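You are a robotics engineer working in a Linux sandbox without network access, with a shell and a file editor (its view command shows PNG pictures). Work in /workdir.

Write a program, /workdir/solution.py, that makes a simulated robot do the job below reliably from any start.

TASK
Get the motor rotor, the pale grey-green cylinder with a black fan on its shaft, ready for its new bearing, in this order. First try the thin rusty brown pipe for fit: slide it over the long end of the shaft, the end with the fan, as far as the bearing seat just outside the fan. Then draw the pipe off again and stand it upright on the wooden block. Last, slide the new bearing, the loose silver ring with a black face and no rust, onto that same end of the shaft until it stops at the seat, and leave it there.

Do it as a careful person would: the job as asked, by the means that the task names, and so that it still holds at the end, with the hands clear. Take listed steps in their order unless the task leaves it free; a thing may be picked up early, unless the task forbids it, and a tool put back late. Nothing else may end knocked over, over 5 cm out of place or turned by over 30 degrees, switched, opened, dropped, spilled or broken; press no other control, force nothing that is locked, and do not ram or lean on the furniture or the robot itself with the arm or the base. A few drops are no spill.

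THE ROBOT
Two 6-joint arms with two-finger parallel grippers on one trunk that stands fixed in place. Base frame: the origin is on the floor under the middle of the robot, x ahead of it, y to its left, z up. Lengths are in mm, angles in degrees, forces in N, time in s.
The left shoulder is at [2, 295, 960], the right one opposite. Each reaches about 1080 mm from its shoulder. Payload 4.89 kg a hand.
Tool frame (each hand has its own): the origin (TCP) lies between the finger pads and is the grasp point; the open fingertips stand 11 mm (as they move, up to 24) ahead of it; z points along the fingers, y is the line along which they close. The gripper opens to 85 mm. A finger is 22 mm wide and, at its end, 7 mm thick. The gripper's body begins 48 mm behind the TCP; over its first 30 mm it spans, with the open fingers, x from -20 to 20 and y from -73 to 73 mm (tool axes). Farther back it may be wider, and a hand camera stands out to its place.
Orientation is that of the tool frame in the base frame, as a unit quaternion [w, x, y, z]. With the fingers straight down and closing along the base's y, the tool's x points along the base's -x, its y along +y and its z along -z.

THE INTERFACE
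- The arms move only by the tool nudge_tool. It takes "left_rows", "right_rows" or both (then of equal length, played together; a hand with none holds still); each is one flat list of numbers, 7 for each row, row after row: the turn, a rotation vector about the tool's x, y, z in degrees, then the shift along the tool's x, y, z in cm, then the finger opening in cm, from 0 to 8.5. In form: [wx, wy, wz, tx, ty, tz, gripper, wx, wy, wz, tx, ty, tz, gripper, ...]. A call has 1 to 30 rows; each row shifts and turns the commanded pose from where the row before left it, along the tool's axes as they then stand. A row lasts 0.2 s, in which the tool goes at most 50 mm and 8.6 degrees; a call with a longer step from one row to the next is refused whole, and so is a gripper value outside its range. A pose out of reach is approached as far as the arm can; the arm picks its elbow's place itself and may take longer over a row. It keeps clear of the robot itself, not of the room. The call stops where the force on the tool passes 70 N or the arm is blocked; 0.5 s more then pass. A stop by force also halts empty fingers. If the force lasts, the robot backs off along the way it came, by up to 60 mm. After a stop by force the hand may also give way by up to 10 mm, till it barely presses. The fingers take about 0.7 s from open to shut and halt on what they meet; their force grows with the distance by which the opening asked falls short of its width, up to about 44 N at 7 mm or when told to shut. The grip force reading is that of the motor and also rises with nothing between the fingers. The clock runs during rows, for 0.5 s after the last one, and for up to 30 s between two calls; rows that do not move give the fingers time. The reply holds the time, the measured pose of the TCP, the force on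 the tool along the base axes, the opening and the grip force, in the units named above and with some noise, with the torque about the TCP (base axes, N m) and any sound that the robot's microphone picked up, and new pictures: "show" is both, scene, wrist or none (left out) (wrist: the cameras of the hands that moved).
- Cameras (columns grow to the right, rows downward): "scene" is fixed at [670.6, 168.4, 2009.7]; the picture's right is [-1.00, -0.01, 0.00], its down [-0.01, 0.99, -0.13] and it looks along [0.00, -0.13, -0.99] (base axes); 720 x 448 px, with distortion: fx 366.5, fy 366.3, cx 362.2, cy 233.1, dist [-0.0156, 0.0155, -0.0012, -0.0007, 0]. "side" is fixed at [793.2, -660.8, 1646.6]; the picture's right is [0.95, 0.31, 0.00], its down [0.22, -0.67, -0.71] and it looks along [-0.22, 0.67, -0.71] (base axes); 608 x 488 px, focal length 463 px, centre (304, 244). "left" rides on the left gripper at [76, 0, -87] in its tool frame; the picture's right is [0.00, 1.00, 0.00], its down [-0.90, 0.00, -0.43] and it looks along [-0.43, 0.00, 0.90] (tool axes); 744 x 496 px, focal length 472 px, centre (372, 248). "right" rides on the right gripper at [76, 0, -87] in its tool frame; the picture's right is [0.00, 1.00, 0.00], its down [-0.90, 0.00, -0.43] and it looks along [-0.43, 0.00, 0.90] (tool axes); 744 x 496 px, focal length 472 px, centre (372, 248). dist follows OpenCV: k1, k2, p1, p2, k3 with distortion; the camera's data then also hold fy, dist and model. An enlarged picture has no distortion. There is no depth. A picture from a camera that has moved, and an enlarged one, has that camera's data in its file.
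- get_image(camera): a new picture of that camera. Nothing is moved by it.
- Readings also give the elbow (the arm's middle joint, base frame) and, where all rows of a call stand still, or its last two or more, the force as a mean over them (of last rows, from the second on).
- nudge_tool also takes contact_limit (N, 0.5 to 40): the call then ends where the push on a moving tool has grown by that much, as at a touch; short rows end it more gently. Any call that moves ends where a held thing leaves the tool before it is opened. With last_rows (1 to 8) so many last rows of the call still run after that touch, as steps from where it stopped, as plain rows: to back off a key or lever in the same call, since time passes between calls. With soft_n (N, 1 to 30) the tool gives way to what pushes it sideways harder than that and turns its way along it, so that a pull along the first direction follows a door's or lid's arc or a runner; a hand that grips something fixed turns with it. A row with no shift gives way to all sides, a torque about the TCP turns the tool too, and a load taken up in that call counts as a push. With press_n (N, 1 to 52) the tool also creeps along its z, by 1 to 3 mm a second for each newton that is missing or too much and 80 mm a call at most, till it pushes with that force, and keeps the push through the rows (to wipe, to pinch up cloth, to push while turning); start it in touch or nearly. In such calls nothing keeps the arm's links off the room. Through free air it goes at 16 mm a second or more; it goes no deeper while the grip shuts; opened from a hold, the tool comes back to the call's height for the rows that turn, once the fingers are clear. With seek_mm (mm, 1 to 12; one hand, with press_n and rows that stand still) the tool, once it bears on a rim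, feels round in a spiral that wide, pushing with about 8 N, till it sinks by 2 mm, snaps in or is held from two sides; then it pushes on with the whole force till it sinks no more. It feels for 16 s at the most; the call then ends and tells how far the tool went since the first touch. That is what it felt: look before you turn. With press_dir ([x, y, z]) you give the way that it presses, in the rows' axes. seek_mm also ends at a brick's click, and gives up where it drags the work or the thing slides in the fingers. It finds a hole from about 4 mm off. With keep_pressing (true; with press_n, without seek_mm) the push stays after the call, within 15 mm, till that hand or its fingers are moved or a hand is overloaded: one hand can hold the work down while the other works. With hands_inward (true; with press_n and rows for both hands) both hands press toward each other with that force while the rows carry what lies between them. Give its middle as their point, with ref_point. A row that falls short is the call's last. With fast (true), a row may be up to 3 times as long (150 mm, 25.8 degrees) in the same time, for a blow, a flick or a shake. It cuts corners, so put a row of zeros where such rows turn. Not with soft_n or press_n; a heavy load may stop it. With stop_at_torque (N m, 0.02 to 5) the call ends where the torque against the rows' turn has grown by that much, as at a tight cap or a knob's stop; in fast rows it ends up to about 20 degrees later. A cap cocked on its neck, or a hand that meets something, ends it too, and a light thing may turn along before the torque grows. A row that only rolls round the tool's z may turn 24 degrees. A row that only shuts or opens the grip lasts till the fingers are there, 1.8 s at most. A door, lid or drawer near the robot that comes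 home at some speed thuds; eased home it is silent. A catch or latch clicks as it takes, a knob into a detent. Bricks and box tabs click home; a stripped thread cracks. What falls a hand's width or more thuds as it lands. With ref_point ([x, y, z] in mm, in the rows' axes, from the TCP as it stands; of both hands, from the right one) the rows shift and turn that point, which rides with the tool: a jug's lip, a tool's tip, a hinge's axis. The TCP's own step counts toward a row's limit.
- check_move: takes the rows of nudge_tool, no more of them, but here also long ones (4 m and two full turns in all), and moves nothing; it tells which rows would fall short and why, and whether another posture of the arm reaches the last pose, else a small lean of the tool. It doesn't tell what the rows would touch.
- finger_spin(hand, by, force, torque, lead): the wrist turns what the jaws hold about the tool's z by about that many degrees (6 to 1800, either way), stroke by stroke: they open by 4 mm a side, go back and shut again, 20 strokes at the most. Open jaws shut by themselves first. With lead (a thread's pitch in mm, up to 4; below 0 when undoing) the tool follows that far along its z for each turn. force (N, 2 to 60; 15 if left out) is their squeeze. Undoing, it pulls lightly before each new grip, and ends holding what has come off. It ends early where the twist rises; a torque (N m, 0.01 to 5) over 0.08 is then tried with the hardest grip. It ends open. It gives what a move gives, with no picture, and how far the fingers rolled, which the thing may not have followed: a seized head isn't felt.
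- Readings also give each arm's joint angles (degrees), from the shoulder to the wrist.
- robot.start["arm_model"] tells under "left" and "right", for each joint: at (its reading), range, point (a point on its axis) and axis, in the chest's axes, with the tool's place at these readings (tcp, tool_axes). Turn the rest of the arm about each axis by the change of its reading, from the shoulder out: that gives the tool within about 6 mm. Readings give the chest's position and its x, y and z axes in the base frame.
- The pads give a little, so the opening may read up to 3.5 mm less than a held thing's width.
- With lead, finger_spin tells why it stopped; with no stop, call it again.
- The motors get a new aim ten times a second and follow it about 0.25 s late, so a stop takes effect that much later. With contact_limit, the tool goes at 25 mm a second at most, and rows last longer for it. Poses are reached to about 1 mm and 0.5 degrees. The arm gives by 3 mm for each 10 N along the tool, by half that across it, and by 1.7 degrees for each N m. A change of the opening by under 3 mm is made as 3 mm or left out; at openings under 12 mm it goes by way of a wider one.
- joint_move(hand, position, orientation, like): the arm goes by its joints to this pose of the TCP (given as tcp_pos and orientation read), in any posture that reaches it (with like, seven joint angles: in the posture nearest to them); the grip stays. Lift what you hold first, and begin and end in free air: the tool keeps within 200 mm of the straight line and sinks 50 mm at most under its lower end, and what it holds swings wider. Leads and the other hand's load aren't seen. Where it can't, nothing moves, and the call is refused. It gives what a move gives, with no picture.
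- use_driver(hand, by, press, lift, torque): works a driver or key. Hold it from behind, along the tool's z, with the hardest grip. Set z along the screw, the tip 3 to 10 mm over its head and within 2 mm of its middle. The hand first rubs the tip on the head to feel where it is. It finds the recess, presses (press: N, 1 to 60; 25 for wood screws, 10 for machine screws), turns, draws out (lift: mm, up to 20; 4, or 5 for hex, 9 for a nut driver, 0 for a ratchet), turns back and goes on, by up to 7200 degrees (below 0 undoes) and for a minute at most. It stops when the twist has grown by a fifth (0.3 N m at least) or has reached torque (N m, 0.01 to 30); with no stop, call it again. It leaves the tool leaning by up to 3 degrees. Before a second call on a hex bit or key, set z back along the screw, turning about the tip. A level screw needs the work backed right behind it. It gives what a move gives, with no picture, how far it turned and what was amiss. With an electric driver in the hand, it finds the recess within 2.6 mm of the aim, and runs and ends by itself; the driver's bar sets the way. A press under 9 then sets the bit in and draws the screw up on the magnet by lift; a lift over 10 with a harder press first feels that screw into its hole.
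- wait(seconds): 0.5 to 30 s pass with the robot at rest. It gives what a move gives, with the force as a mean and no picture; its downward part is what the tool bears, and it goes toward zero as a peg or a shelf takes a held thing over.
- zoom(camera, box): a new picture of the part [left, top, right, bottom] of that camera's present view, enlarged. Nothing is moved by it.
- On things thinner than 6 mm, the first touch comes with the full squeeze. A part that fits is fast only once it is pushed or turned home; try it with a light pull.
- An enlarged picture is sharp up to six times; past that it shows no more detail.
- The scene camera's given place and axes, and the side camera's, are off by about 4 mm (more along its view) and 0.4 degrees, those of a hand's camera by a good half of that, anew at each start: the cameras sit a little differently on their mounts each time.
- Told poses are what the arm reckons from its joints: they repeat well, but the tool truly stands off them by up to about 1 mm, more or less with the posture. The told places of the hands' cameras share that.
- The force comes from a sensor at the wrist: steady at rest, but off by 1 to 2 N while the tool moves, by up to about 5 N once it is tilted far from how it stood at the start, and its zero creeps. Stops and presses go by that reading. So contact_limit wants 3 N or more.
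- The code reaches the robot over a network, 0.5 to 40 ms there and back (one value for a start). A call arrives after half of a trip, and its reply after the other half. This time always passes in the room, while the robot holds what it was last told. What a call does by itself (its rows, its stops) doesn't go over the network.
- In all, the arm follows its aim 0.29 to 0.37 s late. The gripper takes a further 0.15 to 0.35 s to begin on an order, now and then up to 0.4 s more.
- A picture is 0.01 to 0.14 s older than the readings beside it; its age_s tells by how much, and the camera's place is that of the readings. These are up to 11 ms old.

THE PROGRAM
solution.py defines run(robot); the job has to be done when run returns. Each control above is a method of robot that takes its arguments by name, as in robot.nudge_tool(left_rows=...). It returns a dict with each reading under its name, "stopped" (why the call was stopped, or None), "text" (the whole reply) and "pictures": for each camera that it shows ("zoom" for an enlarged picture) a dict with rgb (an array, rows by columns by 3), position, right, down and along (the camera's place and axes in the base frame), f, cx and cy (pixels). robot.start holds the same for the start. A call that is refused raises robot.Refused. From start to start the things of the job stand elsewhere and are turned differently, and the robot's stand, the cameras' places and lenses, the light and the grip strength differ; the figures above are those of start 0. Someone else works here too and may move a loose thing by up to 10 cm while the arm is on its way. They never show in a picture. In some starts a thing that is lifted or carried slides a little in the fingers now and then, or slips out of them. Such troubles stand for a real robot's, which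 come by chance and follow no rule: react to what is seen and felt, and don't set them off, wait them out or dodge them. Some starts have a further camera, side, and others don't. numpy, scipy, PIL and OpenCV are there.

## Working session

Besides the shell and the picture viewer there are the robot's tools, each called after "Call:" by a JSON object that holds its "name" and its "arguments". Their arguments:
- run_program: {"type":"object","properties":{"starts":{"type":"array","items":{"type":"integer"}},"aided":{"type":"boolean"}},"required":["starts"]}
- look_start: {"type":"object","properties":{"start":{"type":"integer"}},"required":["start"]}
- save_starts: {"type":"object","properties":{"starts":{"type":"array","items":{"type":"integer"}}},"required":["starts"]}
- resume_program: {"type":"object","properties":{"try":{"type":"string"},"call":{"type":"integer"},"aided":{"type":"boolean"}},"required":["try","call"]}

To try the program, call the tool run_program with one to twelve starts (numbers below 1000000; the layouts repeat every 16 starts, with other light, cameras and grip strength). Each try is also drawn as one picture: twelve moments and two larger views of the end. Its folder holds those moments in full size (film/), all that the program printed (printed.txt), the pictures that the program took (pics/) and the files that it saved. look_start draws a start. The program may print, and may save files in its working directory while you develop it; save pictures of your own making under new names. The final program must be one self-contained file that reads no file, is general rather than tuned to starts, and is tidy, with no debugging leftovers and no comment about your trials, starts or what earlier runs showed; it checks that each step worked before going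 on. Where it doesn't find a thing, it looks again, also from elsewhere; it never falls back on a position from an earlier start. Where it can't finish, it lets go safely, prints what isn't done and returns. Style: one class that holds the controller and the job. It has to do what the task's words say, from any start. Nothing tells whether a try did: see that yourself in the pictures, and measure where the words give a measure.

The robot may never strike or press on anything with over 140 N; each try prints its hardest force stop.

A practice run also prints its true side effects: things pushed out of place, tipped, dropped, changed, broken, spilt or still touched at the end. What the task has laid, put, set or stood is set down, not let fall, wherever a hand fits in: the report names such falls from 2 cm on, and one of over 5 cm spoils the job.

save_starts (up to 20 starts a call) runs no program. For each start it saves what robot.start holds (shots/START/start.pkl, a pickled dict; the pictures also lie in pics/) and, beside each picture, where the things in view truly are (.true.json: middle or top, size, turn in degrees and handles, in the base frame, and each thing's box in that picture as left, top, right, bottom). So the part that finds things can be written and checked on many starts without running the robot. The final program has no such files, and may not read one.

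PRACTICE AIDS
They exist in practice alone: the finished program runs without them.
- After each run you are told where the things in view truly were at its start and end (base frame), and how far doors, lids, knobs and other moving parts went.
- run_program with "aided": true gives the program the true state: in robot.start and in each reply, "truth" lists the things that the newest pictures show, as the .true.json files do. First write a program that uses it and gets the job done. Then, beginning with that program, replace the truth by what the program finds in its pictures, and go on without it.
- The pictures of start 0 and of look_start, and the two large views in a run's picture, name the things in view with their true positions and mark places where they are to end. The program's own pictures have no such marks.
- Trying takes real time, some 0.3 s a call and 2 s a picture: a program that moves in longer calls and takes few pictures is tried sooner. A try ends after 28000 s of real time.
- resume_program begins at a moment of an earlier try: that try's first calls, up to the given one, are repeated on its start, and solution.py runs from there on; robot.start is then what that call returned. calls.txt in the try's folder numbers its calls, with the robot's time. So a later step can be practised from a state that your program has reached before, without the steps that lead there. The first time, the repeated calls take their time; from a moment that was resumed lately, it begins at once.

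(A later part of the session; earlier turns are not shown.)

```bash
cd /workdir; cmp dev/main.py dev/main_v8.py && echo same; cat dev/mk.sh; dev/mk.sh final; wc -l solution.py; sed -n 1,330p dev/main.py
```

```text
same
#!/bin/sh
cd /workdir
case "$1" in
final) cp dev/main.py solution.py;;
inject) cat dev/main.py dev/hook.py dev/inject.py > solution.py;;
*) cat dev/main.py dev/hook.py > solution.py;;
esac
python3 -m py_compile solution.py && wc -l solution.py
1262 solution.py
1262 solution.py
"""Get a motor rotor ready for its new bearing.

The right hand tries the pipe on the shaft, stands it on the block and slides the bearing up to its seat.
The left hand passes the bearing across where it lies beyond the right hand's reach.
Things are spotted by their colours, placed by fitting their outlines to the hand cameras' pictures,
and brought home by touch. A part that slips or is moved is looked for and taken again.
Lengths are in mm, angles in degrees, and poses are 4 x 4 matrices.
"""
from itertools import product
from types import SimpleNamespace

import cv2
import numpy as np
from numpy.linalg import inv, norm
from scipy.spatial.distance import cdist
from scipy.spatial.transform import Rotation

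UP = np.array([0.0, 0.0, 1.0])


# Poses

def unit(vector):
    return np.asarray(vector, float) / norm(vector)


def pose_of(origin, axes=np.eye(3)):
    pose = np.eye(4)
    pose[:3, :3], pose[:3, 3] = axes, origin
    return pose


def step_of(shift=(0, 0, 0), turn=(0, 0, 0)):
    return pose_of(shift, Rotation.from_rotvec(turn, degrees=True).as_matrix())


def frame_of(origin, z, y):
    z = unit(z)
    x = unit(np.cross(y, z))
    return pose_of(origin, np.column_stack([x, np.cross(z, x), z]))


def carry(pose, points):
    return np.asarray(points, float) @ pose[:3, :3].T + pose[:3, 3]


def raised(pose, height):
    return pose_of(height * UP) @ pose


def backed(tool, distance):
    return tool @ pose_of([0, 0, -distance])


def rolled(pose, step=15):
    """The pose turned about its own z axis, all the way round."""
    return [pose @ step_of(turn=(0, 0, angle)) for angle in np.arange(0, 360, step)]


def difference(start, end):
    """The shift and the turn from one pose to another, in the axes of the first."""
    step = inv(start) @ end
    return step[:3, 3], Rotation.from_matrix(step[:3, :3]).as_rotvec(degrees=True)


def line(start, end, stride):
    shift, turn = difference(start, end)
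    count = int(max(norm(shift) / stride, norm(turn) / 8.0)) + 1
    return [start @ step_of(shift * k / count, turn * k / count) for k in range(1, count + 1)]


def corners(xs, ys, zs):
    return np.array([[x, y, z] for x in xs for y in ys for z in zs], float)


# The things of the job, each in a frame of its own with z along its axis.
#   body: the tubes it is made of (from z, to z, bore's radius, radius), round a core of this half length and width
#   sides, rims, lines: the edges that show, each with the way the brightness steps outward (0: either)
#   rough: how far its edges may seem off, being bevelled or worn
#   rests: the poses it may lie in, from a frame on the bench whose x runs along the thing
#   props: how far the block may lift and pitch that frame
#   looks: its colours from above, as patches (from x, to x, half width, colour) within a window;
#          what lies outside its range of greys, or is too yellow for it, counts as mere ground
#   doubt: how far a first guess of its pose may be off, along and about its own axes
#   grips: its poses in the tool frame when held, its y pointing to the hand; the first one is fit for the shaft
#   pinches: further grips, good only for dragging it
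#   twins: its poses that cannot be told apart
#   play: how far it may have slid in the fingers between two looks
#   perch: how high over the shaft's axis it is held so that the camera sees both

def thing_of(body=(), core=(0, 0), sides=(), rims=(), lines=(), rough=0.12, props=(), **more):
    return SimpleNamespace(body=body, core=core, sides=sides, rims=rims, lines=lines, rough=rough, props=props, **more)


def looks_of(greys=(-np.inf, np.inf), yellow=0.17, **more):
    return SimpleNamespace(greys=greys, yellow=yellow, **more)


def end_for_end(length):
    return np.eye(4), step_of((0, 0, length), (0, 180, 0))


def grip_of(tilt, station, depth):
    """The fingers are tilted so far from the thing's axis and point at this station of it, so deep ahead."""
    c, s = np.cos(np.radians(tilt)), np.sin(np.radians(tilt))
    return frame_of((0, 0, depth), (s, 0, -c), (-c, 0, -s)) @ pose_of((0, 0, -station))


ROTOR = thing_of(
    name='rotor',
    body=[(-233, -205, 0, 6.0), (-205, -180.5, 0, 11.0), (-180.5, -65, 0, 34.0), (-65, -31, 0, 12.0),
          (-52, -37, 43, 54.0), (-37, -31.5, 43, 55.0), (-31, -12, 0, 10.7), (-12, 0, 0, 8.5), (0, 4.5, 0, 8.7),
          (4.5, 31, 0, 7.4), (31, 46.6, 0, 5.0)],
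    sides=[(-172, -80, 34.1, -1), (-36.5, -32, 54.9, 0), (-29, -13.5, 10.8, 0), (-11, -0.5, 8.55, 0), (1, 4, 8.7, 0),
           (5.5, 29.5, 7.45, 0), (35, 45.5, 5.2, 0)],
    rims=[(-180.5, 33.8, -1), (-69.6, 33.9, 0), (-36.8, 54.9, 0), (-31.2, 54.9, 1), (-12, 8.5, -1), (0.1, 8.6, 0),
          (4.5, 7.55, 0), (46.6, 4.85, 0)],
    rests=[step_of((-100, 0, 0), (0, 0, angle)) @ frame_of((100, 0, 62), (0.9866, 0, 0.1633), UP)
           for angle in range(-12, 13, 6)], doubt=(7, 3, 8, 0.3, 3.5, 0),
    looks=looks_of(height=50, cell=4.0, turns=range(0, 360, 8), window=(-215, 55, 68), patches=[
        (-184, -72, 34, (0.75, -0.05, 0.0)), (-58, -28, 54, (-1.2, 0.0, -0.1)), (-15, 35, 8, (0.3, 0.0, 0.0))]))
PIPE = thing_of(
    name='pipe', body=[(0, 131, 8.7, 12.0), (131, 135, 8.7, 13.7)],
    sides=[(1, 126, 12.0, 0)], rims=[(0, 12.0, 0), (135, 13.7, 0), (135, 8.7, 1)],
    rests=[frame_of((-67.5 * way, 0, 12), (way, 0, 0.012), UP) for way in (1, -1)],
    props=[(38, 0), (23, 20), (23, -20)], doubt=(5, 3, 5, 0.6, 4, 0),
    looks=looks_of(height=12, cell=2.5, turns=range(0, 180, 5), window=(-105, 105, 26), greys=(-1.0, 0.3), patches=[
        (-105, 105, 12, (0.15, -0.08, -0.05)), (-67.5, 67.5, 12, (-0.3, 0.15, 0.1))]),
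    grips=[grip_of(60, 65.7, 19.6) @ end for end in end_for_end(135)],
    pinches=[grip_of(tilt, station, depth) @ end for tilt, depth in ((75, 17.3), (90, 21.5))
             for station in (70, 95, 115, 130) for end in end_for_end(135)],
    twins=[np.eye(4)], width=24.0, play=(0.5, 2, 2, 2, 0.3, 0), perch=-12.0)
BEARING = thing_of(
    name='bearing', rough=0.22, body=[(0, 12, 8.5, 19.9)],
    sides=[(1, 11, 20.0, 0)], rims=[(11.8, 19.55, 0), (11.8, 17.1, 1), (11.8, 11.6, -1), (11.8, 8.65, 1)],
    rests=[np.eye(4)], props=[(38, 0)], doubt=(3, 3, 2.5, 0.5, 0.5, 0),
    looks=looks_of(height=12, cell=1.25, turns=(0,), window=(0, 0, 26), patches=[
        (0, 0, 20, (0.5, 0.0, 0.0)), (0, 0, 16.6, (-0.5, 0.0, 0.0)),
        (0, 0, 11.6, (0.6, 0.0, 0.0)), (0, 0, 8.5, (-0.4, 0.0, 0.0))]),
    grips=[grip_of(38, 19.3, 9.0)], twins=end_for_end(12), width=40.0, play=(0.5, 2, 1.5, 0, 0, 0), perch=38.0)
BEARING_ON_EDGE = thing_of(
    body=BEARING.body, rests=[frame_of((0, -6 * way, 20), (0, way, 0), UP) for way in (1, -1)],
    doubt=(3, 2, 4, 1, 10, 0),
    looks=looks_of(height=33, cell=2.0, turns=range(0, 180, 15), window=(-34, 34, 24), greys=(-0.2, np.inf), patches=[
        (-18, 18, 6, (0.6, 0.0, -0.05))]))
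BLOCK = thing_of(
    name='block', body=[(-38, 0, 0, 0)], core=(50, 45),
    lines=[edge for s in (-1, 1) for edge in (((-45, 44.3 * s, 0), (45, 44.3 * s, 0), (0, s, 0), -1),
                                              ((49.3 * s, -40, 0), (49.3 * s, 40, 0), (s, 0, 0), -1))],
    rests=[step_of((0, 0, 38), (0, 0, angle)) for angle in (0, 90)], doubt=(6, 6, 3, 0.2, 0.2, 5),
    looks=looks_of(height=38, cell=4.0, turns=range(0, 180, 8), window=(-68, 68, 63), yellow=np.inf, patches=[
        (-50, 50, 45, (0.7, 0.2, 0.3))]))
THINGS = (ROTOR, PIPE, BEARING, BLOCK)

# Stations along the shaft, going outward: the shoulder behind the seat, the seat's edge, the step up from the thread,
# the tip, and free air.
SHOULDER, SEAT, STEP, TIP, CLEAR = -12.0, 0.0, 32.0, 46.6, 60.0
SHAFT_END = corners((-14, 14), (-14, 14), (-30, TIP))


def gap_to(thing, pose, points):
    """The distance of each point from the thing's body."""
    local = carry(inv(pose), points)
    z0, z1, _, radius = np.array(thing.body).T[..., None]
    across = norm(np.maximum(np.abs(local[:, :2]) - thing.core, 0), axis=1) - radius
    along = np.maximum(z0 - local[:, 2], local[:, 2] - z1)
    return np.hypot(np.maximum(across, 0), np.maximum(along, 0)).min(0)


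def balls_of(thing, pose):
    """Rows of centre and radius that fill the thing's body."""
    return np.array([(*carry(pose, (0, 0, z)), radius) for z0, z1, _, radius in thing.body
                     for z in np.arange(z0 + 2, z1, 15)])


def extent_of(thing):
    return np.vstack([corners(*np.outer(np.add(thing.core, radius), (-1, 1)), (z0, z1))
                      for z0, z1, _, radius in thing.body])


def middle_of(thing, pose):
    return carry(pose, (0, 0, (thing.body[0][0] + thing.body[-1][1]) / 2))


# The robot

CAMERA = frame_of((75.7, 0.0, -86.4), (-0.4305, 0, 0.9026), (-0.9026, 0, -0.4305))
DOWNWARD = frame_of((0, 0, 0), -UP, (0, 1, 0))
PARK = {'left': pose_of((420, 480, 1240)) @ DOWNWARD, 'right': pose_of((420, -480, 1240)) @ DOWNWARD}
REACH = (450, 1080, -650, 650)  # from x, to x, from y, to y
WIDE_OPEN, ASTRIDE, LEEWAY = 85.0, 28.0, 14.0  # finger openings, and how much wider they are than a part
OPEN_FINGERS = thing_of(lines=[edge for s in (-1, 1) for edge in (
    ((-10.4, 42.45 * s, -12), (-10.4, 42.45 * s, 5), (-1, 0, 0), 1),
    ((-6, 42.45 * s, 11.2), (6, 42.45 * s, 11.2), (0, 0, 1), 1),
    ((10.5, 49.7 * s, -24), (10.5, 49.7 * s, 6), (0, s, 0), 0),
    ((10.5, 44.5 * s, -25.2), (10.5, 48.7 * s, -25.2), (0, 0, -1), 0),
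    ((9.5, 44 * s, 10.5), (9.5, 48.7 * s, 10.5), (1, 0, 1), 1))])


def hands_for(point):
    return ['left', 'right'] if point[1] > 170 else ['right', 'left']


def fingertip(width):
    """How far the fingertips stand ahead of the TCP at this opening."""
    return -32.0 + np.sqrt(57.0 ** 2 - (width / 2 - 5.0) ** 2)


def fingertips(width):
    return corners((-11, 11), (-width / 2 - 7, width / 2 + 7), (fingertip(width),))


def touching(point, tool):
    """The tool pose shifted so that the lowest corner of the shut fingers is at the point."""
    tips = carry(tool, fingertips(0))
    return pose_of(point - tips[tips[:, 2].argmin()]) @ tool


def hand_balls(width, tool):
    """Rows of centre and radius that cover the hand and its camera."""
    balls = [(*corner, 0) for corner in fingertips(width)]
    for s in (-1, 1):
        balls += [(0, s * (width / 2 + 4), fingertip(width) - 14, 12.5), (0, s * (width / 2 + 13), -15, 16),
                  (0, s * (width / 2 + 18), -42, 20), (0, 35 * s, -65, 25), (-52, 15 * s, -88, 22)]
    balls += [(0, 0, -z, 45) for z in (90, 130, 170, 210)] + [(50, 0, -108, 20), (80, 0, -98, 25)]
    return np.c_[carry(tool, np.array(balls)[:, :3]), np.array(balls)[:, 3]]


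def arm_of(start, hand):
    model, chest = start['arm_model'][hand], np.array(start['chest position'])
    moving = norm(model['axis'], axis=1) > 0.5
    limits = np.array(model['range'])[moving] + [8, -8]
    limits[2, 0], limits[4] = 20, (20, 160)  # away from the stretched elbow and the flat wrist
    return SimpleNamespace(
        moving=moving, at=np.array(model['at'])[moving], limits=limits,
        points=np.array(model['point'])[moving] + chest, axes=[unit(axis) for axis in np.array(model['axis'])[moving]],
        tool=frame_of(model['tcp'] + chest, model['tool_axes'][2], model['tool_axes'][1]))


def forward(arm, joints):
    """The tool's pose, and the place and axis of every joint, at these joint angles."""
    pose, points, axes = np.eye(4), [], []
    for point, axis, angle in zip(arm.points, arm.axes, np.radians(joints - arm.at)):
        points.append(carry(pose, point))
        axes.append(pose[:3, :3] @ axis)
        turn = cv2.Rodrigues(axis * angle)[0]
        pose = pose @ pose_of(point - turn @ point, turn)
    return pose @ arm.tool, np.array(points), np.array(axes)


def inverse(arm, tool, joints, slack=0.0):
    """Joint angles, sought from the given ones, that reach the pose with ease, or None."""
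    limits = arm.limits + [-slack, slack]
    for _ in range(60):
        pose, points, axes = forward(arm, joints)
        turn = Rotation.from_matrix(tool[:3, :3] @ pose[:3, :3].T).as_rotvec()
        error = np.r_[(tool - pose)[:3, 3] / 300, turn]
        if norm(error) < 1e-4:
            return joints if abs(joints[5]) < limits[5, 1] else None
        slope = np.vstack([np.cross(axes, pose[:3, 3] - points).T / 300, axes.T])
        change = np.degrees(slope.T @ np.linalg.solve(slope @ slope.T + 1e-3 * np.eye(6), error))
        joints = joints + change * min(1.0, 20.0 / np.abs(change).max())
        joints = np.r_[np.clip(joints[:5], *limits[:5].T), (joints[5] + 180) % 360 - 180]
    return None


# Pictures

def view_of(picture, mount=np.eye(4)):
    axes = Rotation.from_matrix(np.column_stack([picture[key] for key in ('right', 'down', 'along')])).as_matrix()
    dist = picture.get('dist')
    return SimpleNamespace(
        pose=pose_of(picture['position'], axes) @ mount, rgb=np.asarray(picture['rgb'], np.float32),
        focal=np.array([picture['f'], picture.get('fy') or picture['f']]),
        centre=np.array([picture['cx'], picture['cy']]) - 0.5,
        dist=np.zeros(5) if dist is None else np.asarray(dist, float),
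        hidden=np.zeros(picture['rgb'].shape[:2], np.uint8))


def project(view, points):
    local = carry(inv(view.pose), points)
    x, y = np.moveaxis(np.clip(local[..., :2] / np.maximum(local[..., 2:], 1.0), -2.5, 2.5), -1, 0)
    k1, k2, p1, p2, k3 = view.dist
    r2 = np.minimum(x * x + y * y, 2.0)
    gain = 1 + r2 * (k1 + r2 * (k2 + r2 * k3))
    bent = np.stack([x * gain + 2 * p1 * x * y + p2 * (r2 + 2 * x * x),
                     y * gain + 2 * p2 * x * y + p1 * (r2 + 2 * y * y)], -1)
    return bent * view.focal + view.centre


def sample(image, pixels):
    return cv2.remap(image, np.ascontiguousarray(pixels, np.float32), None, cv2.INTER_LINEAR)


def visible(view, pixels, margin=4):
    rows, columns = view.hidden.shape
    u, v = np.moveaxis(np.round(pixels).astype(int), -1, 0)
    inside = (u >= margin) & (u < columns - margin) & (v >= margin) & (v < rows - margin)
    return inside & (view.hidden[np.clip(v, 0, rows - 1), np.clip(u, 0, columns - 1)] == 0)


def hide(view, points):
    """Mark the convex hull of the points as hiding what lies behind it."""
    hull = cv2.convexHull(project(view, points).astype(np.int32))
    cv2.fillConvexPoly(view.hidden, hull, 1)
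    cv2.polylines(view.hidden, [hull], True, 1, 6)


def hide_fingers(view, tool, width):
    tip, half = fingertip(width), width / 2
    for s in (-1, 1):
        hide(view, carry(tool, corners((-11, 11), (s * half, s * (half + 8)), (tip - 45, tip))))
        hide(view, carry(tool, np.vstack([corners((-8, 8), (s * (half + 12),), (tip - 8,)),
                                          corners((-14, 14), (s * (half + 3), s * (half + 20)), (tip - 40,))])))
        hide(view, carry(tool, corners((-14, 18), (s * (half - 1), s * (half + 45)), (tip - 75, tip - 33))))


def without(view, thing, pose):
    """A copy of the view in which the thing at this pose hides what lies behind it."""
    view = SimpleNamespace(**{**vars(view), 'hidden': view.hidden.copy()})
    angles = np.linspace(0, 2 * np.pi, 24)
    for z0, z1, _, radius in thing.body:
        hide(view, carry(pose, [(radius * np.cos(a), radius * np.sin(a), z) for a in angles for z in (z0, z1)]))
    return view


def outline(thing, eye):
    """The edge points seen from the eye: rows of place, tangent, outward direction and brightness step."""
    rows = []
    heading, distance = np.arctan2(eye[1], eye[0]), np.hypot(eye[0], eye[1])
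```

```bash
cd /workdir; sed -n 330,760p dev/main.py
```

```text
    heading, distance = np.arctan2(eye[1], eye[0]), np.hypot(eye[0], eye[1])
    for z0, z1, radius, sign in thing.sides:
        for side in (-1, 1) if distance > 1.2 * radius else ():
            angle = heading + side * np.arccos(radius / distance)
            c, s = np.cos(angle), np.sin(angle)
            rows += [[radius * c, radius * s, z, 0, 0, 1, c, s, 0, sign]
                     for z in np.linspace(z0, z1, int(3 * np.sqrt(z1 - z0)))]
    for z, radius, sign in thing.rims:
        angles = np.linspace(0, 2 * np.pi, int(11 * np.sqrt(radius)), endpoint=False)
        rows += [[radius * c, radius * s, z, -s, c, 0, c, s, 0, sign] for c, s in zip(np.cos(angles), np.sin(angles))]
    if rows:
        places = np.array(rows)[:, :3]
        rays = (eye - places) / norm(eye - places, axis=1, keepdims=True)
        path = places[:, None] + rays[:, None] * np.geomspace(1.0, 250.0, 60)[:, None]
        across, along = np.hypot(path[..., 0], path[..., 1]), path[..., 2]
        blocked = np.any([(along > z0) & (along < z1) & (across < radius - 0.35) & (across >= bore)
                          for z0, z1, bore, radius in thing.body], axis=(0, 2))
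        rows = [row for row, behind in zip(rows, blocked) if not behind]
    for start, end, outward, sign in thing.lines:
        rows += [[*place, *unit(np.subtract(end, start)), *outward, sign] for place in np.linspace(start, end, 20)]
    return np.reshape(rows, (-1, 10))


def edges_in(view, thing, pose):
    """Where the thing's edges fall in the view, and how they move with each of its six freedoms."""
    rows = outline(thing, carry(inv(pose), view.pose[:3, 3]))
    rows = rows[visible(view, project(view, carry(pose, rows[:, :3])))]
    places = carry(pose, rows[:, :3])
    pixels = project(view, places)
    tangent, outward = (project(view, carry(pose, rows[:, :3] + 0.1 * rows[:, k:k + 3])) - pixels for k in (3, 6))
    normal = tangent[:, ::-1] * [1, -1] / (norm(tangent, axis=1, keepdims=True) + 1e-9)
    normal *= np.where((normal * outward).sum(1, keepdims=True) < 0, -1, 1)
    slope = np.stack([project(view, carry(pose @ step_of(d[:3], d[3:]), rows[:, :3])) - pixels
                      for d in 0.01 * np.eye(6)], -1) / 0.01
    noise = np.hypot(0.5, thing.rough * view.focal[0] / norm(places - view.pose[:3, 3], axis=1))
    return SimpleNamespace(pixels=pixels, normal=normal, slope=slope, sign=rows[:, 9], noise=noise)


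def edge_field(view, blur):
    """For each pixel, the direction of its edge without and with the sign of the step."""
    image = cv2.GaussianBlur(np.log(view.rgb + 20), (0, 0), blur)
    gx, gy = (cv2.Sobel(image, cv2.CV_32F, *order) * (blur / 8) for order in ((1, 0), (0, 1)))
    power = (gx * gx + gy * gy).mean(2) + 0.06 ** 2
    return np.dstack([(gx * gx - gy * gy).mean(2) / power, 2 * (gx * gy).mean(2) / power,
                      gx.mean(2) / np.sqrt(power), gy.mean(2) / np.sqrt(power)])


def search(thing, pose, views, doubt):
    """The pose within the doubt whose outline lies best on the views' edges, by a narrowing random search."""
    random = np.random.default_rng(0)
    mean, cover = np.zeros(6), np.diag(doubt ** 2)
    for _ in range(8):
        trials = random.multivariate_normal(np.zeros(6), cover, 1500)
        score, count = np.zeros(len(trials)), 0
        for view in views:
            edges = edges_in(view, thing, pose @ step_of(mean[:3], mean[3:]))
            if len(edges.pixels) < 5:
                continue
            pixels = edges.pixels + np.einsum('nij,tj->tni', edges.slope, trials, optimize=True)
            blur = np.clip(0.22 * np.median(pixels.std(0)), 1.0, 6.0)
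            (nx, ny), sign = edges.normal.T, edges.sign
            weights = np.column_stack([(sign == 0) * (nx * nx - ny * ny), (sign == 0) * 2 * nx * ny,
                                       sign * nx, sign * ny])
            score += sample(edge_field(view, blur), pixels).reshape(len(trials), -1) @ weights.ravel()
            count += len(nx)
        score -= 0.003 * max(count, 1) * (((mean + trials) / (doubt + 1e-3)) ** 2).sum(1)
        best = trials[np.argsort(-score)[:30]]
        mean, cover = mean + best[:5].mean(0), np.cov(best.T) + 0.05 * cover
    return pose @ step_of(mean[:3], mean[3:])


def edge_offsets(view, edges, reach):
    """How far off each edge point the nearest edge of the picture lies, and its contrast."""
    across = np.arange(-12, 12.5, 0.5)
    normal, sign = edges.normal[:, None], edges.sign[:, None]
    rungs = edges.pixels[:, None] + across[:, None] * normal
    profile = np.mean([sample(view.rgb, rungs + along * normal[..., ::-1] * [1, -1]) for along in range(-2, 3)], 0)
    profile = cv2.GaussianBlur(profile, (9, 1), 1.5)
    rise = np.gradient(profile, 0.5, axis=1)
    strength = np.where(sign == 0, np.sqrt((rise ** 2).mean(2)), sign * rise.mean(2))
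    contrast = np.maximum(strength, 0) / (profile.mean(2) + 20)
    contrast = contrast / (contrast + 0.04)
    contrast *= (strength >= np.roll(strength, 1, 1)) & (strength > np.roll(strength, -1, 1))
    merit = contrast * np.exp(-0.5 * (across / reach[:, None]) ** 2)
    at, index = merit[:, 1:-1].argmax(1) + 1, np.arange(len(merit))
    before, top, after = (strength[index, at + k] for k in (-1, 0, 1))
    offset = across[at] + np.clip(0.25 * (after - before) / np.maximum(2 * top - before - after, 1e-6), -0.5, 0.5)
    return offset, contrast[index, at]


def fit(thing, guess, views, doubt):
    """The thing's pose near the guess, and the share of its outline that the views bear out."""
    doubt = np.asarray(doubt, float)
    pose = search(thing, guess, views, doubt)
    stiffness = 1 / (doubt + 1e-3) ** 2
    for width in (3.0, 2.2, 1.6, 1.2, 1.0, 1.0):
        matrix, pull, matched = np.diag(stiffness), -stiffness * np.concatenate(difference(guess, pose)), []
        for view in views:
            edges = edges_in(view, thing, pose)
            if len(edges.pixels) < 5:
                continue
            offset, contrast = edge_offsets(view, edges, 1.5 * width * edges.noise)
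            weight = 0.2 * (contrast / edges.noise / (1 + (offset / (width * edges.noise)) ** 2)) ** 2
            slope = np.einsum('ni,nij->nj', edges.normal, edges.slope)
            matrix += slope.T @ (weight[:, None] * slope)
            pull += slope.T @ (weight * offset)
            matched += list((contrast > 0.3) & (np.abs(offset) < 1.5 * edges.noise))
        step = np.linalg.solve(matrix, pull)
        pose = pose @ step_of(step[:3], step[3:])
    return pose, sum(matched) / (len(matched) + 10)


def mount_of(picture):
    """How a hand's camera sits off its told place, from the wide open fingers in its picture."""
    view = view_of(picture)
    seen, support = fit(OPEN_FINGERS, view.pose @ inv(CAMERA), [view], (3, 3, 4, 0.01, 0.01, 0.15))
    return inv(CAMERA) @ inv(seen) @ view.pose if support > 0.3 else np.eye(4)


def colours_of(rgb):
    """Brightness, redness and yellowness, on scales where a change of light only shifts them."""
    red, green, blue = np.moveaxis(np.log(rgb + 12), -1, 0)
    return np.stack([(red + green + blue) / 3, red - green, green - blue], -1)


def rusty(view, pose):
    """Whether the view is rust brown, rather than grey or wooden, where the pipe would be at this pose."""
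    pixels = project(view, carry(pose, corners((-6, 0, 6), (-6, 0, 6), range(10, 130, 5))))[None]
    patch = colours_of(sample(view.rgb, pixels))[visible(view, pixels)]
    tints = (patch - np.median(colours_of(view.rgb)[view.hidden == 0], axis=0)) @ (0, 1, -0.5)
    return len(tints) > 20 and tints.mean() > 0.035


def plan_of(view, area, height, cell):
    """The view laid flat on a level plane: each cell's place and colour, and whether it is seen."""
    xs, ys = np.arange(area[0], area[1], cell), np.arange(area[2], area[3], cell)
    points = np.stack(np.broadcast_arrays(xs[:, None], ys, height), -1)
    pixels = project(view, points)
    span = cell * view.focal[0] / norm(points.mean((0, 1)) - view.pose[:3, 3])
    image = colours_of(sample(cv2.GaussianBlur(view.rgb, (0, 0), max(0.4 * span, 0.3)), pixels))
    return SimpleNamespace(points=points, image=image, seen=visible(view, pixels, 1), span=span)


def around(point, half):
    return point[0] - half, point[0] + half, point[1] - half, point[1] + half


def agreement(views, height):
    """The share of the level plane at this height on which the grain of two views, apart along y, agrees."""
    plans = [plan_of(view, REACH, height, 3.0) for view in views]
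    both = cv2.erode((plans[0].seen & plans[1].seen).astype(np.uint8), np.ones((15, 15))) > 0
    a, b = (np.gradient(plan.image[..., 0], axis=1) for plan in plans)
    ab, aa, bb = (cv2.GaussianBlur(product, (0, 0), 4) for product in (a * b, a * a, b * b))
    return (np.maximum(2 * ab / (aa + bb + 1e-5), 0)[both] ** 4).sum() / (both.sum() + 1000)


def blend(image, kernel):
    return cv2.filter2D(image, -1, kernel, borderType=cv2.BORDER_CONSTANT)


def covered(u, v, u0, u1, half):
    return np.hypot(u, v) < half if u0 == u1 else (u > u0) & (u < u1) & (np.abs(v) < half)


def likenesses(thing, view, area, level, count):
    """The frames on a level surface where the view looks most like the thing lying there, best first."""
    looks, gain = thing.looks, np.float32([1, 3, 3])
    plan = plan_of(view, area, level + looks.height, looks.cell)
    if not plan.seen.any():
        return []
    image = plan.image - np.median(plan.image[plan.seen], axis=0)
    ground = (image[..., 0] < looks.greys[0]) | (image[..., 0] > looks.greys[1]) | (image[..., 2] > looks.yellow)
    image *= gain * (plan.seen & ~ground)[..., None]
    size = int(np.hypot(np.abs(looks.window[:2]).max(), looks.window[2]) / looks.cell) + 1
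    x, y = np.mgrid[-size:size + 1, -size:size + 1] * looks.cell
    best, heading = np.full(plan.seen.shape, -1.0), np.zeros(plan.seen.shape)
    for turn in looks.turns:
        c, s = np.cos(np.radians(turn)), np.sin(np.radians(turn))
        u, v = x * c + y * s, y * c - x * s
        window = covered(u, v, *looks.window).astype(np.float32)
        window /= window.sum()
        model = np.zeros((*u.shape, 3), np.float32)
        for *patch, colour in looks.patches:
            model[covered(u, v, *patch)] = colour * gain
        model = cv2.GaussianBlur(model, (0, 0), max(0.5, 0.7 / plan.span))
        model -= (model * window[..., None]).sum((0, 1))
        common = sum(blend(image[..., k], model[..., k] * window) for k in range(3))
        varied = blend((image ** 2).sum(2), window) - (blend(image, window) ** 2).sum(2)
        expected = ((model ** 2).sum(2) * window).sum()
        score = common / np.sqrt((varied + 0.15 * expected) * expected) * plan.seen
        heading[score > best] = turn
        best = np.maximum(best, score)
    frames = []
    while len(frames) < count and best.max() > 0.27:
        at = np.unravel_index(best.argmax(), best.shape)
        frames.append(step_of(plan.points[at] - looks.height * UP, (0, 0, heading[at])))
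        best[norm(plan.points - plan.points[at], axis=-1) < 60] = -1
    return frames


class RotorJob:
    """The controller and the job. One hand works at a time; a step that fails raises RuntimeError."""

    def __init__(self, robot):
        self.robot = robot
        self.reading = robot.start
        self.arms = {hand: arm_of(robot.start, hand) for hand in PARK}
        self.mounts = {hand: mount_of(robot.start['pictures'][hand]) for hand in PARK}
        self.opening = dict.fromkeys(PARK, WIDE_OPEN)
        self.hand = 'left'
        self.part = None  # what the working hand holds
        self.held = None  # that part's pose in the tool frame
        self.aim = np.zeros(2)  # where that part is steered, across the shaft's measured axis
        self.places = {}  # each thing's pose as last known
        self.sources = {}  # the tool's pose where each part was taken off the bench
        self.bumps = []  # points where the fingers met something unknown
        self.bench = None
        self.overview = None
        self.random = np.random.default_rng(0)

    # Moving

    def tool(self):
        w, x, y, z = self.reading[self.hand + '_orientation']
        return pose_of(self.reading[self.hand + '_tcp_pos'], Rotation.from_quat([x, y, z, w]).as_matrix())

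    def joints(self, hand):
        return np.array(self.reading[hand + '_joint angles'])[self.arms[hand].moving]

    def width(self):
        return self.reading[self.hand + '_width']

    def follow(self, path, **options):
        """Lead the tool through the poses; returns whether it was stopped on the way."""
        last = self.tool()
        for first in range(0, len(path), 30):
            rows = []
            for pose in path[first:first + 30]:
                shift, turn = difference(last, pose)
                rows += [*turn, *shift / 10, self.opening[self.hand] / 10]
                last = pose
            self.reading = self.robot.nudge_tool(**{self.hand + '_rows': [float(v) for v in rows]}, **options)
            self.check_hold()
            if self.reading['stopped']:
                return True
        return False

    def check_hold(self):
        if self.part is None:
            return
        self.places[self.part.name] = self.tool() @ self.held
        if self.width() < self.part.width - 5:
            part, self.part = self.part, None
            raise RuntimeError(f'the {part.name} has left the fingers')

    def move(self, goal):
        if self.follow(line(self.tool(), goal, 20.0)):
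            raise RuntimeError('the hand was stopped on its way')

    def feel(self, goal, stride, limit=4.0):
        """Go straight and slowly toward the goal; returns whether something was touched."""
        return self.follow(line(self.tool(), goal, stride), contact_limit=limit)

    def set_fingers(self, opening):
        self.opening[self.hand] = opening
        self.follow([self.tool()])

    def rest(self):
        self.reading = self.robot.wait(seconds=0.6)
        self.check_hold()

    def gap(self, balls, ignore):
        """How far the balls, rows of centre and radius, are from the known things and from the bumps."""
        gaps = [gap_to(thing, self.places[thing.name], balls[:, :3]) for thing in THINGS
                if thing.name in self.places and all(thing is not other for other in ignore)]
        gaps += [norm(balls[:, :3] - bump, axis=1) for bump in self.bumps]
        return min(((gap - balls[:, 3]).min() for gap in gaps), default=np.inf)

    def room(self, hand, joints, ignore=None):
        """How far the arm, its hand and its load are from the bench and from the things on it."""
        tool, points, _ = forward(self.arms[hand], joints)
        links = np.c_[np.linspace(points[2:5], points[3:6], 5).reshape(-1, 3), np.full(15, 60.0)]
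        if self.part is None or self.part is ignore:
            width, load = self.opening[hand] if ignore is None else ignore.width + LEEWAY, np.zeros((0, 4))
        else:
            width, load = self.part.width, balls_of(self.part, tool @ self.held)
        balls = np.vstack([links, hand_balls(width, tool)])
        lowest = np.r_[balls[:, 2] - balls[:, 3], load[:, 2]].min()
        return lowest - self.bench, self.gap(np.vstack([balls, load]), [ignore, self.part])

    def strain(self, hand, tool, ignore=None, near=None):
        """How awkward a pose is for this hand; infinite where it is out of reach or has no room."""
        arm = self.arms[hand]
        joints = inverse(arm, tool, arm.at) if tool[2, 2] < -0.2 else None
        if joints is None:
            return np.inf
        height, gap = self.room(hand, joints, ignore)
        if height < -1 or gap < 1:
            return np.inf
        outward = unit((tool[:3, 3] - arm.points[0]) * [1, 1, 0])
        excess = [(60 - joints[2]) / 30, (abs(joints[4] - 90) - 35) / 25, (abs(joints[5]) - 140) / 20,
                  (40 - gap) / 20, -2 * tool[:3, 2] @ outward]
        swing = np.abs(joints - (self.joints(hand) if near is None else near)).sum()
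        return (np.maximum(excess, 0) ** 2).sum() + 4 * tool[2, 2] + swing / 400

    def choose(self, hand, options, stations, ignore=None, near=None):
        """The option whose stations, a list of tool poses, suit the hand best, or None."""
        costs = [max(self.strain(hand, tool, ignore, near) for tool in stations(option)) for option in options]
        return options[np.argmin(costs)] if min(costs, default=np.inf) < np.inf else None

    def pivot(self):
        """The point that a way is laid for, in the tool frame: the leading end of the load, or the TCP."""
        return np.zeros(3) if self.part is None else self.held[:3, 3]

    def crossing(self, start, end, lean, bow, swerve):
        """A path that turns the tool as the joints would, or None where it lacks reach or room.

        Midway the tool leans outward, which lengthens the arm's reach; toward its end the path bows to the robot
        and swerves to the side.
        """
        arm = self.arms[self.hand]
        first, last = inverse(arm, start, self.joints(self.hand), 8.0), inverse(arm, end, arm.at)
        if first is None or last is None:
            return None
        here, there = carry(start, self.pivot()), carry(end, self.pivot())
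        outward = unit(((here + there) / 2 - arm.points[0]) * [1, 1, 0])
        detour = swerve * np.cross(outward, UP) - bow * outward

        def pose_at(t):
            turned = step_of(turn=np.cross(outward, UP) * lean * np.sin(np.pi * t))
            turned = turned @ forward(arm, first + t * (last - first))[0]
            place = here + t * (there - here) + detour * np.sin(np.pi * t ** 2)
            return pose_of(place, turned[:3, :3]) @ pose_of(-self.pivot())

        swing = sum(norm(difference(pose_at(t), pose_at(t + 0.2))[1]) for t in np.linspace(0, 0.8, 5))
        path, joints = [], first
        for t in np.linspace(0, 1, int(max(norm(there - here) / 22, swing / 6.5)) + 2):
            path.append(pose_at(t))
            joints = inverse(arm, path[-1], joints, 8.0 * (1 - t))
            if joints is None or min(np.subtract(self.room(self.hand, joints), (30, 12))) < 0:
                return None
        return path

    def route(self, start, goal):
        """Poses that lead up, across as low as there is room, and down to the goal, or None."""
        heights = [carry(pose, self.pivot())[2] for pose in (start, goal)]
        manners = [(0, 0, 0), (30, 0, 0)]
        if self.part is not None:
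            manners += [(0, 20, 0), (0, 40, 0), (0, 0, 40), (0, 0, -40)]
        ways = sorted(product(np.r_[0:100:10, 100:350:25], manners), key=lambda way: way[0] + 2 * abs(way[1][2]))
        for rise, manner in ways:
            ends = [raised(pose, max(min(heights) + rise - height, 0)) for pose, height in zip((start, goal), heights)]
            path = self.crossing(*ends, *manner)
            if path:
                return [start, *path, goal]
        return None

    def stride(self, start, end):
        """A load goes slowly, and slower still in the direction in which it would roll away if it fell."""
        if self.part is None:
            return 30.0
        way = (end - start)[:3, 3]
        sideways = abs(np.cross((start @ self.held)[:3, 2], UP) @ way) / (norm(way) + 1e-6)
        return 5.0 / max(sideways, 0.3)

    def travel(self, goal):
        """Go to the goal by a free way; only the empty hand may go round by its parking place."""
        poses = self.route(self.tool(), goal)
        if poses is None and self.part is None and goal is not PARK[self.hand]:
            self.park()
            poses = self.route(self.tool(), goal)
        if poses is None:
            raise RuntimeError('there is no free way for the hand')
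        stopped = self.follow([pose for leg in zip(poses, poses[1:]) for pose in line(*leg, self.stride(*leg))])
        shift, turn = difference(self.tool(), goal)
        if stopped or norm(shift) > 8 or norm(turn) > 3:
            raise RuntimeError('the hand did not get where it was sent')

    def back_away(self):
        """Draw a low hand back along its fingers, or up and toward the robot where the arm lacks reach for that."""
        tool, arm = self.tool(), self.arms[self.hand]
        inward = unit((arm.points[0] - tool[:3, 3]) * [1, 1, 0])
        goals = [backed(tool, distance) for distance in (70, 50, 30)]
        goals += [pose_of(distance * inward + 60 * UP) @ tool for distance in (0, 20, 40, 60)]
        goals = [goal for goal in goals if inverse(arm, goal, self.joints(self.hand)) is not None]
        if goals and tool[2, 3] < self.bench + 180:
            self.feel(goals[0], 5.0, 12.0)

    def park(self):
        if norm(difference(self.tool(), PARK[self.hand])[0]) > 10:
            self.travel(PARK[self.hand])

    def use(self, hand):
        if hand != self.hand:
            self.park()
            self.hand = hand

    # Seeing

    def view(self, box=None):
        """A picture from the working hand's camera, enlarged if a box is given, with its fingers masked."""
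        if box is None:
            self.rest()
            picture = self.robot.get_image(camera=self.hand)['pictures'][self.hand]
        else:
            picture = self.robot.zoom(camera=self.hand, box=box)['pictures']['zoom']
        view = view_of(picture, self.mounts[self.hand])
        hide_fingers(view, self.tool(), self.width())
        return view

    def enlarged(self, view, points):
        """A new picture of the part of the view that holds the points."""
        size = np.array(view.hidden.shape[::-1])
        pixels = project(view, points)
        low, high = np.clip([pixels.min(0) - 15, pixels.max(0) + 15], 0, size)
        half = size * np.clip(((high - low) / size).max(), 0.25, 0.9) / 2
        middle = np.clip((low + high) / 2, half, size - half)
        return self.view([int(v) for v in (*(middle - half), *(middle + half))])

    def measure_bench(self):
        """Find the bench's height as the level on which two pictures from above agree."""
        self.bench = min(self.reading[hand + '_tcp_pos'][2] for hand in PARK) - 150
        self.use('right')
        for ahead in (540, 640):
            views = []
            for side in (-320, -140):
                self.travel(pose_of((ahead, side, PARK['right'][2, 3])) @ DOWNWARD)
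                views.append(self.view())
            heights = np.arange(600.0, self.bench, 6.0)
            for spread in (np.arange(-6.0, 6.1, 0.75), 0):
                scores = [agreement(views, height) for height in heights]
```

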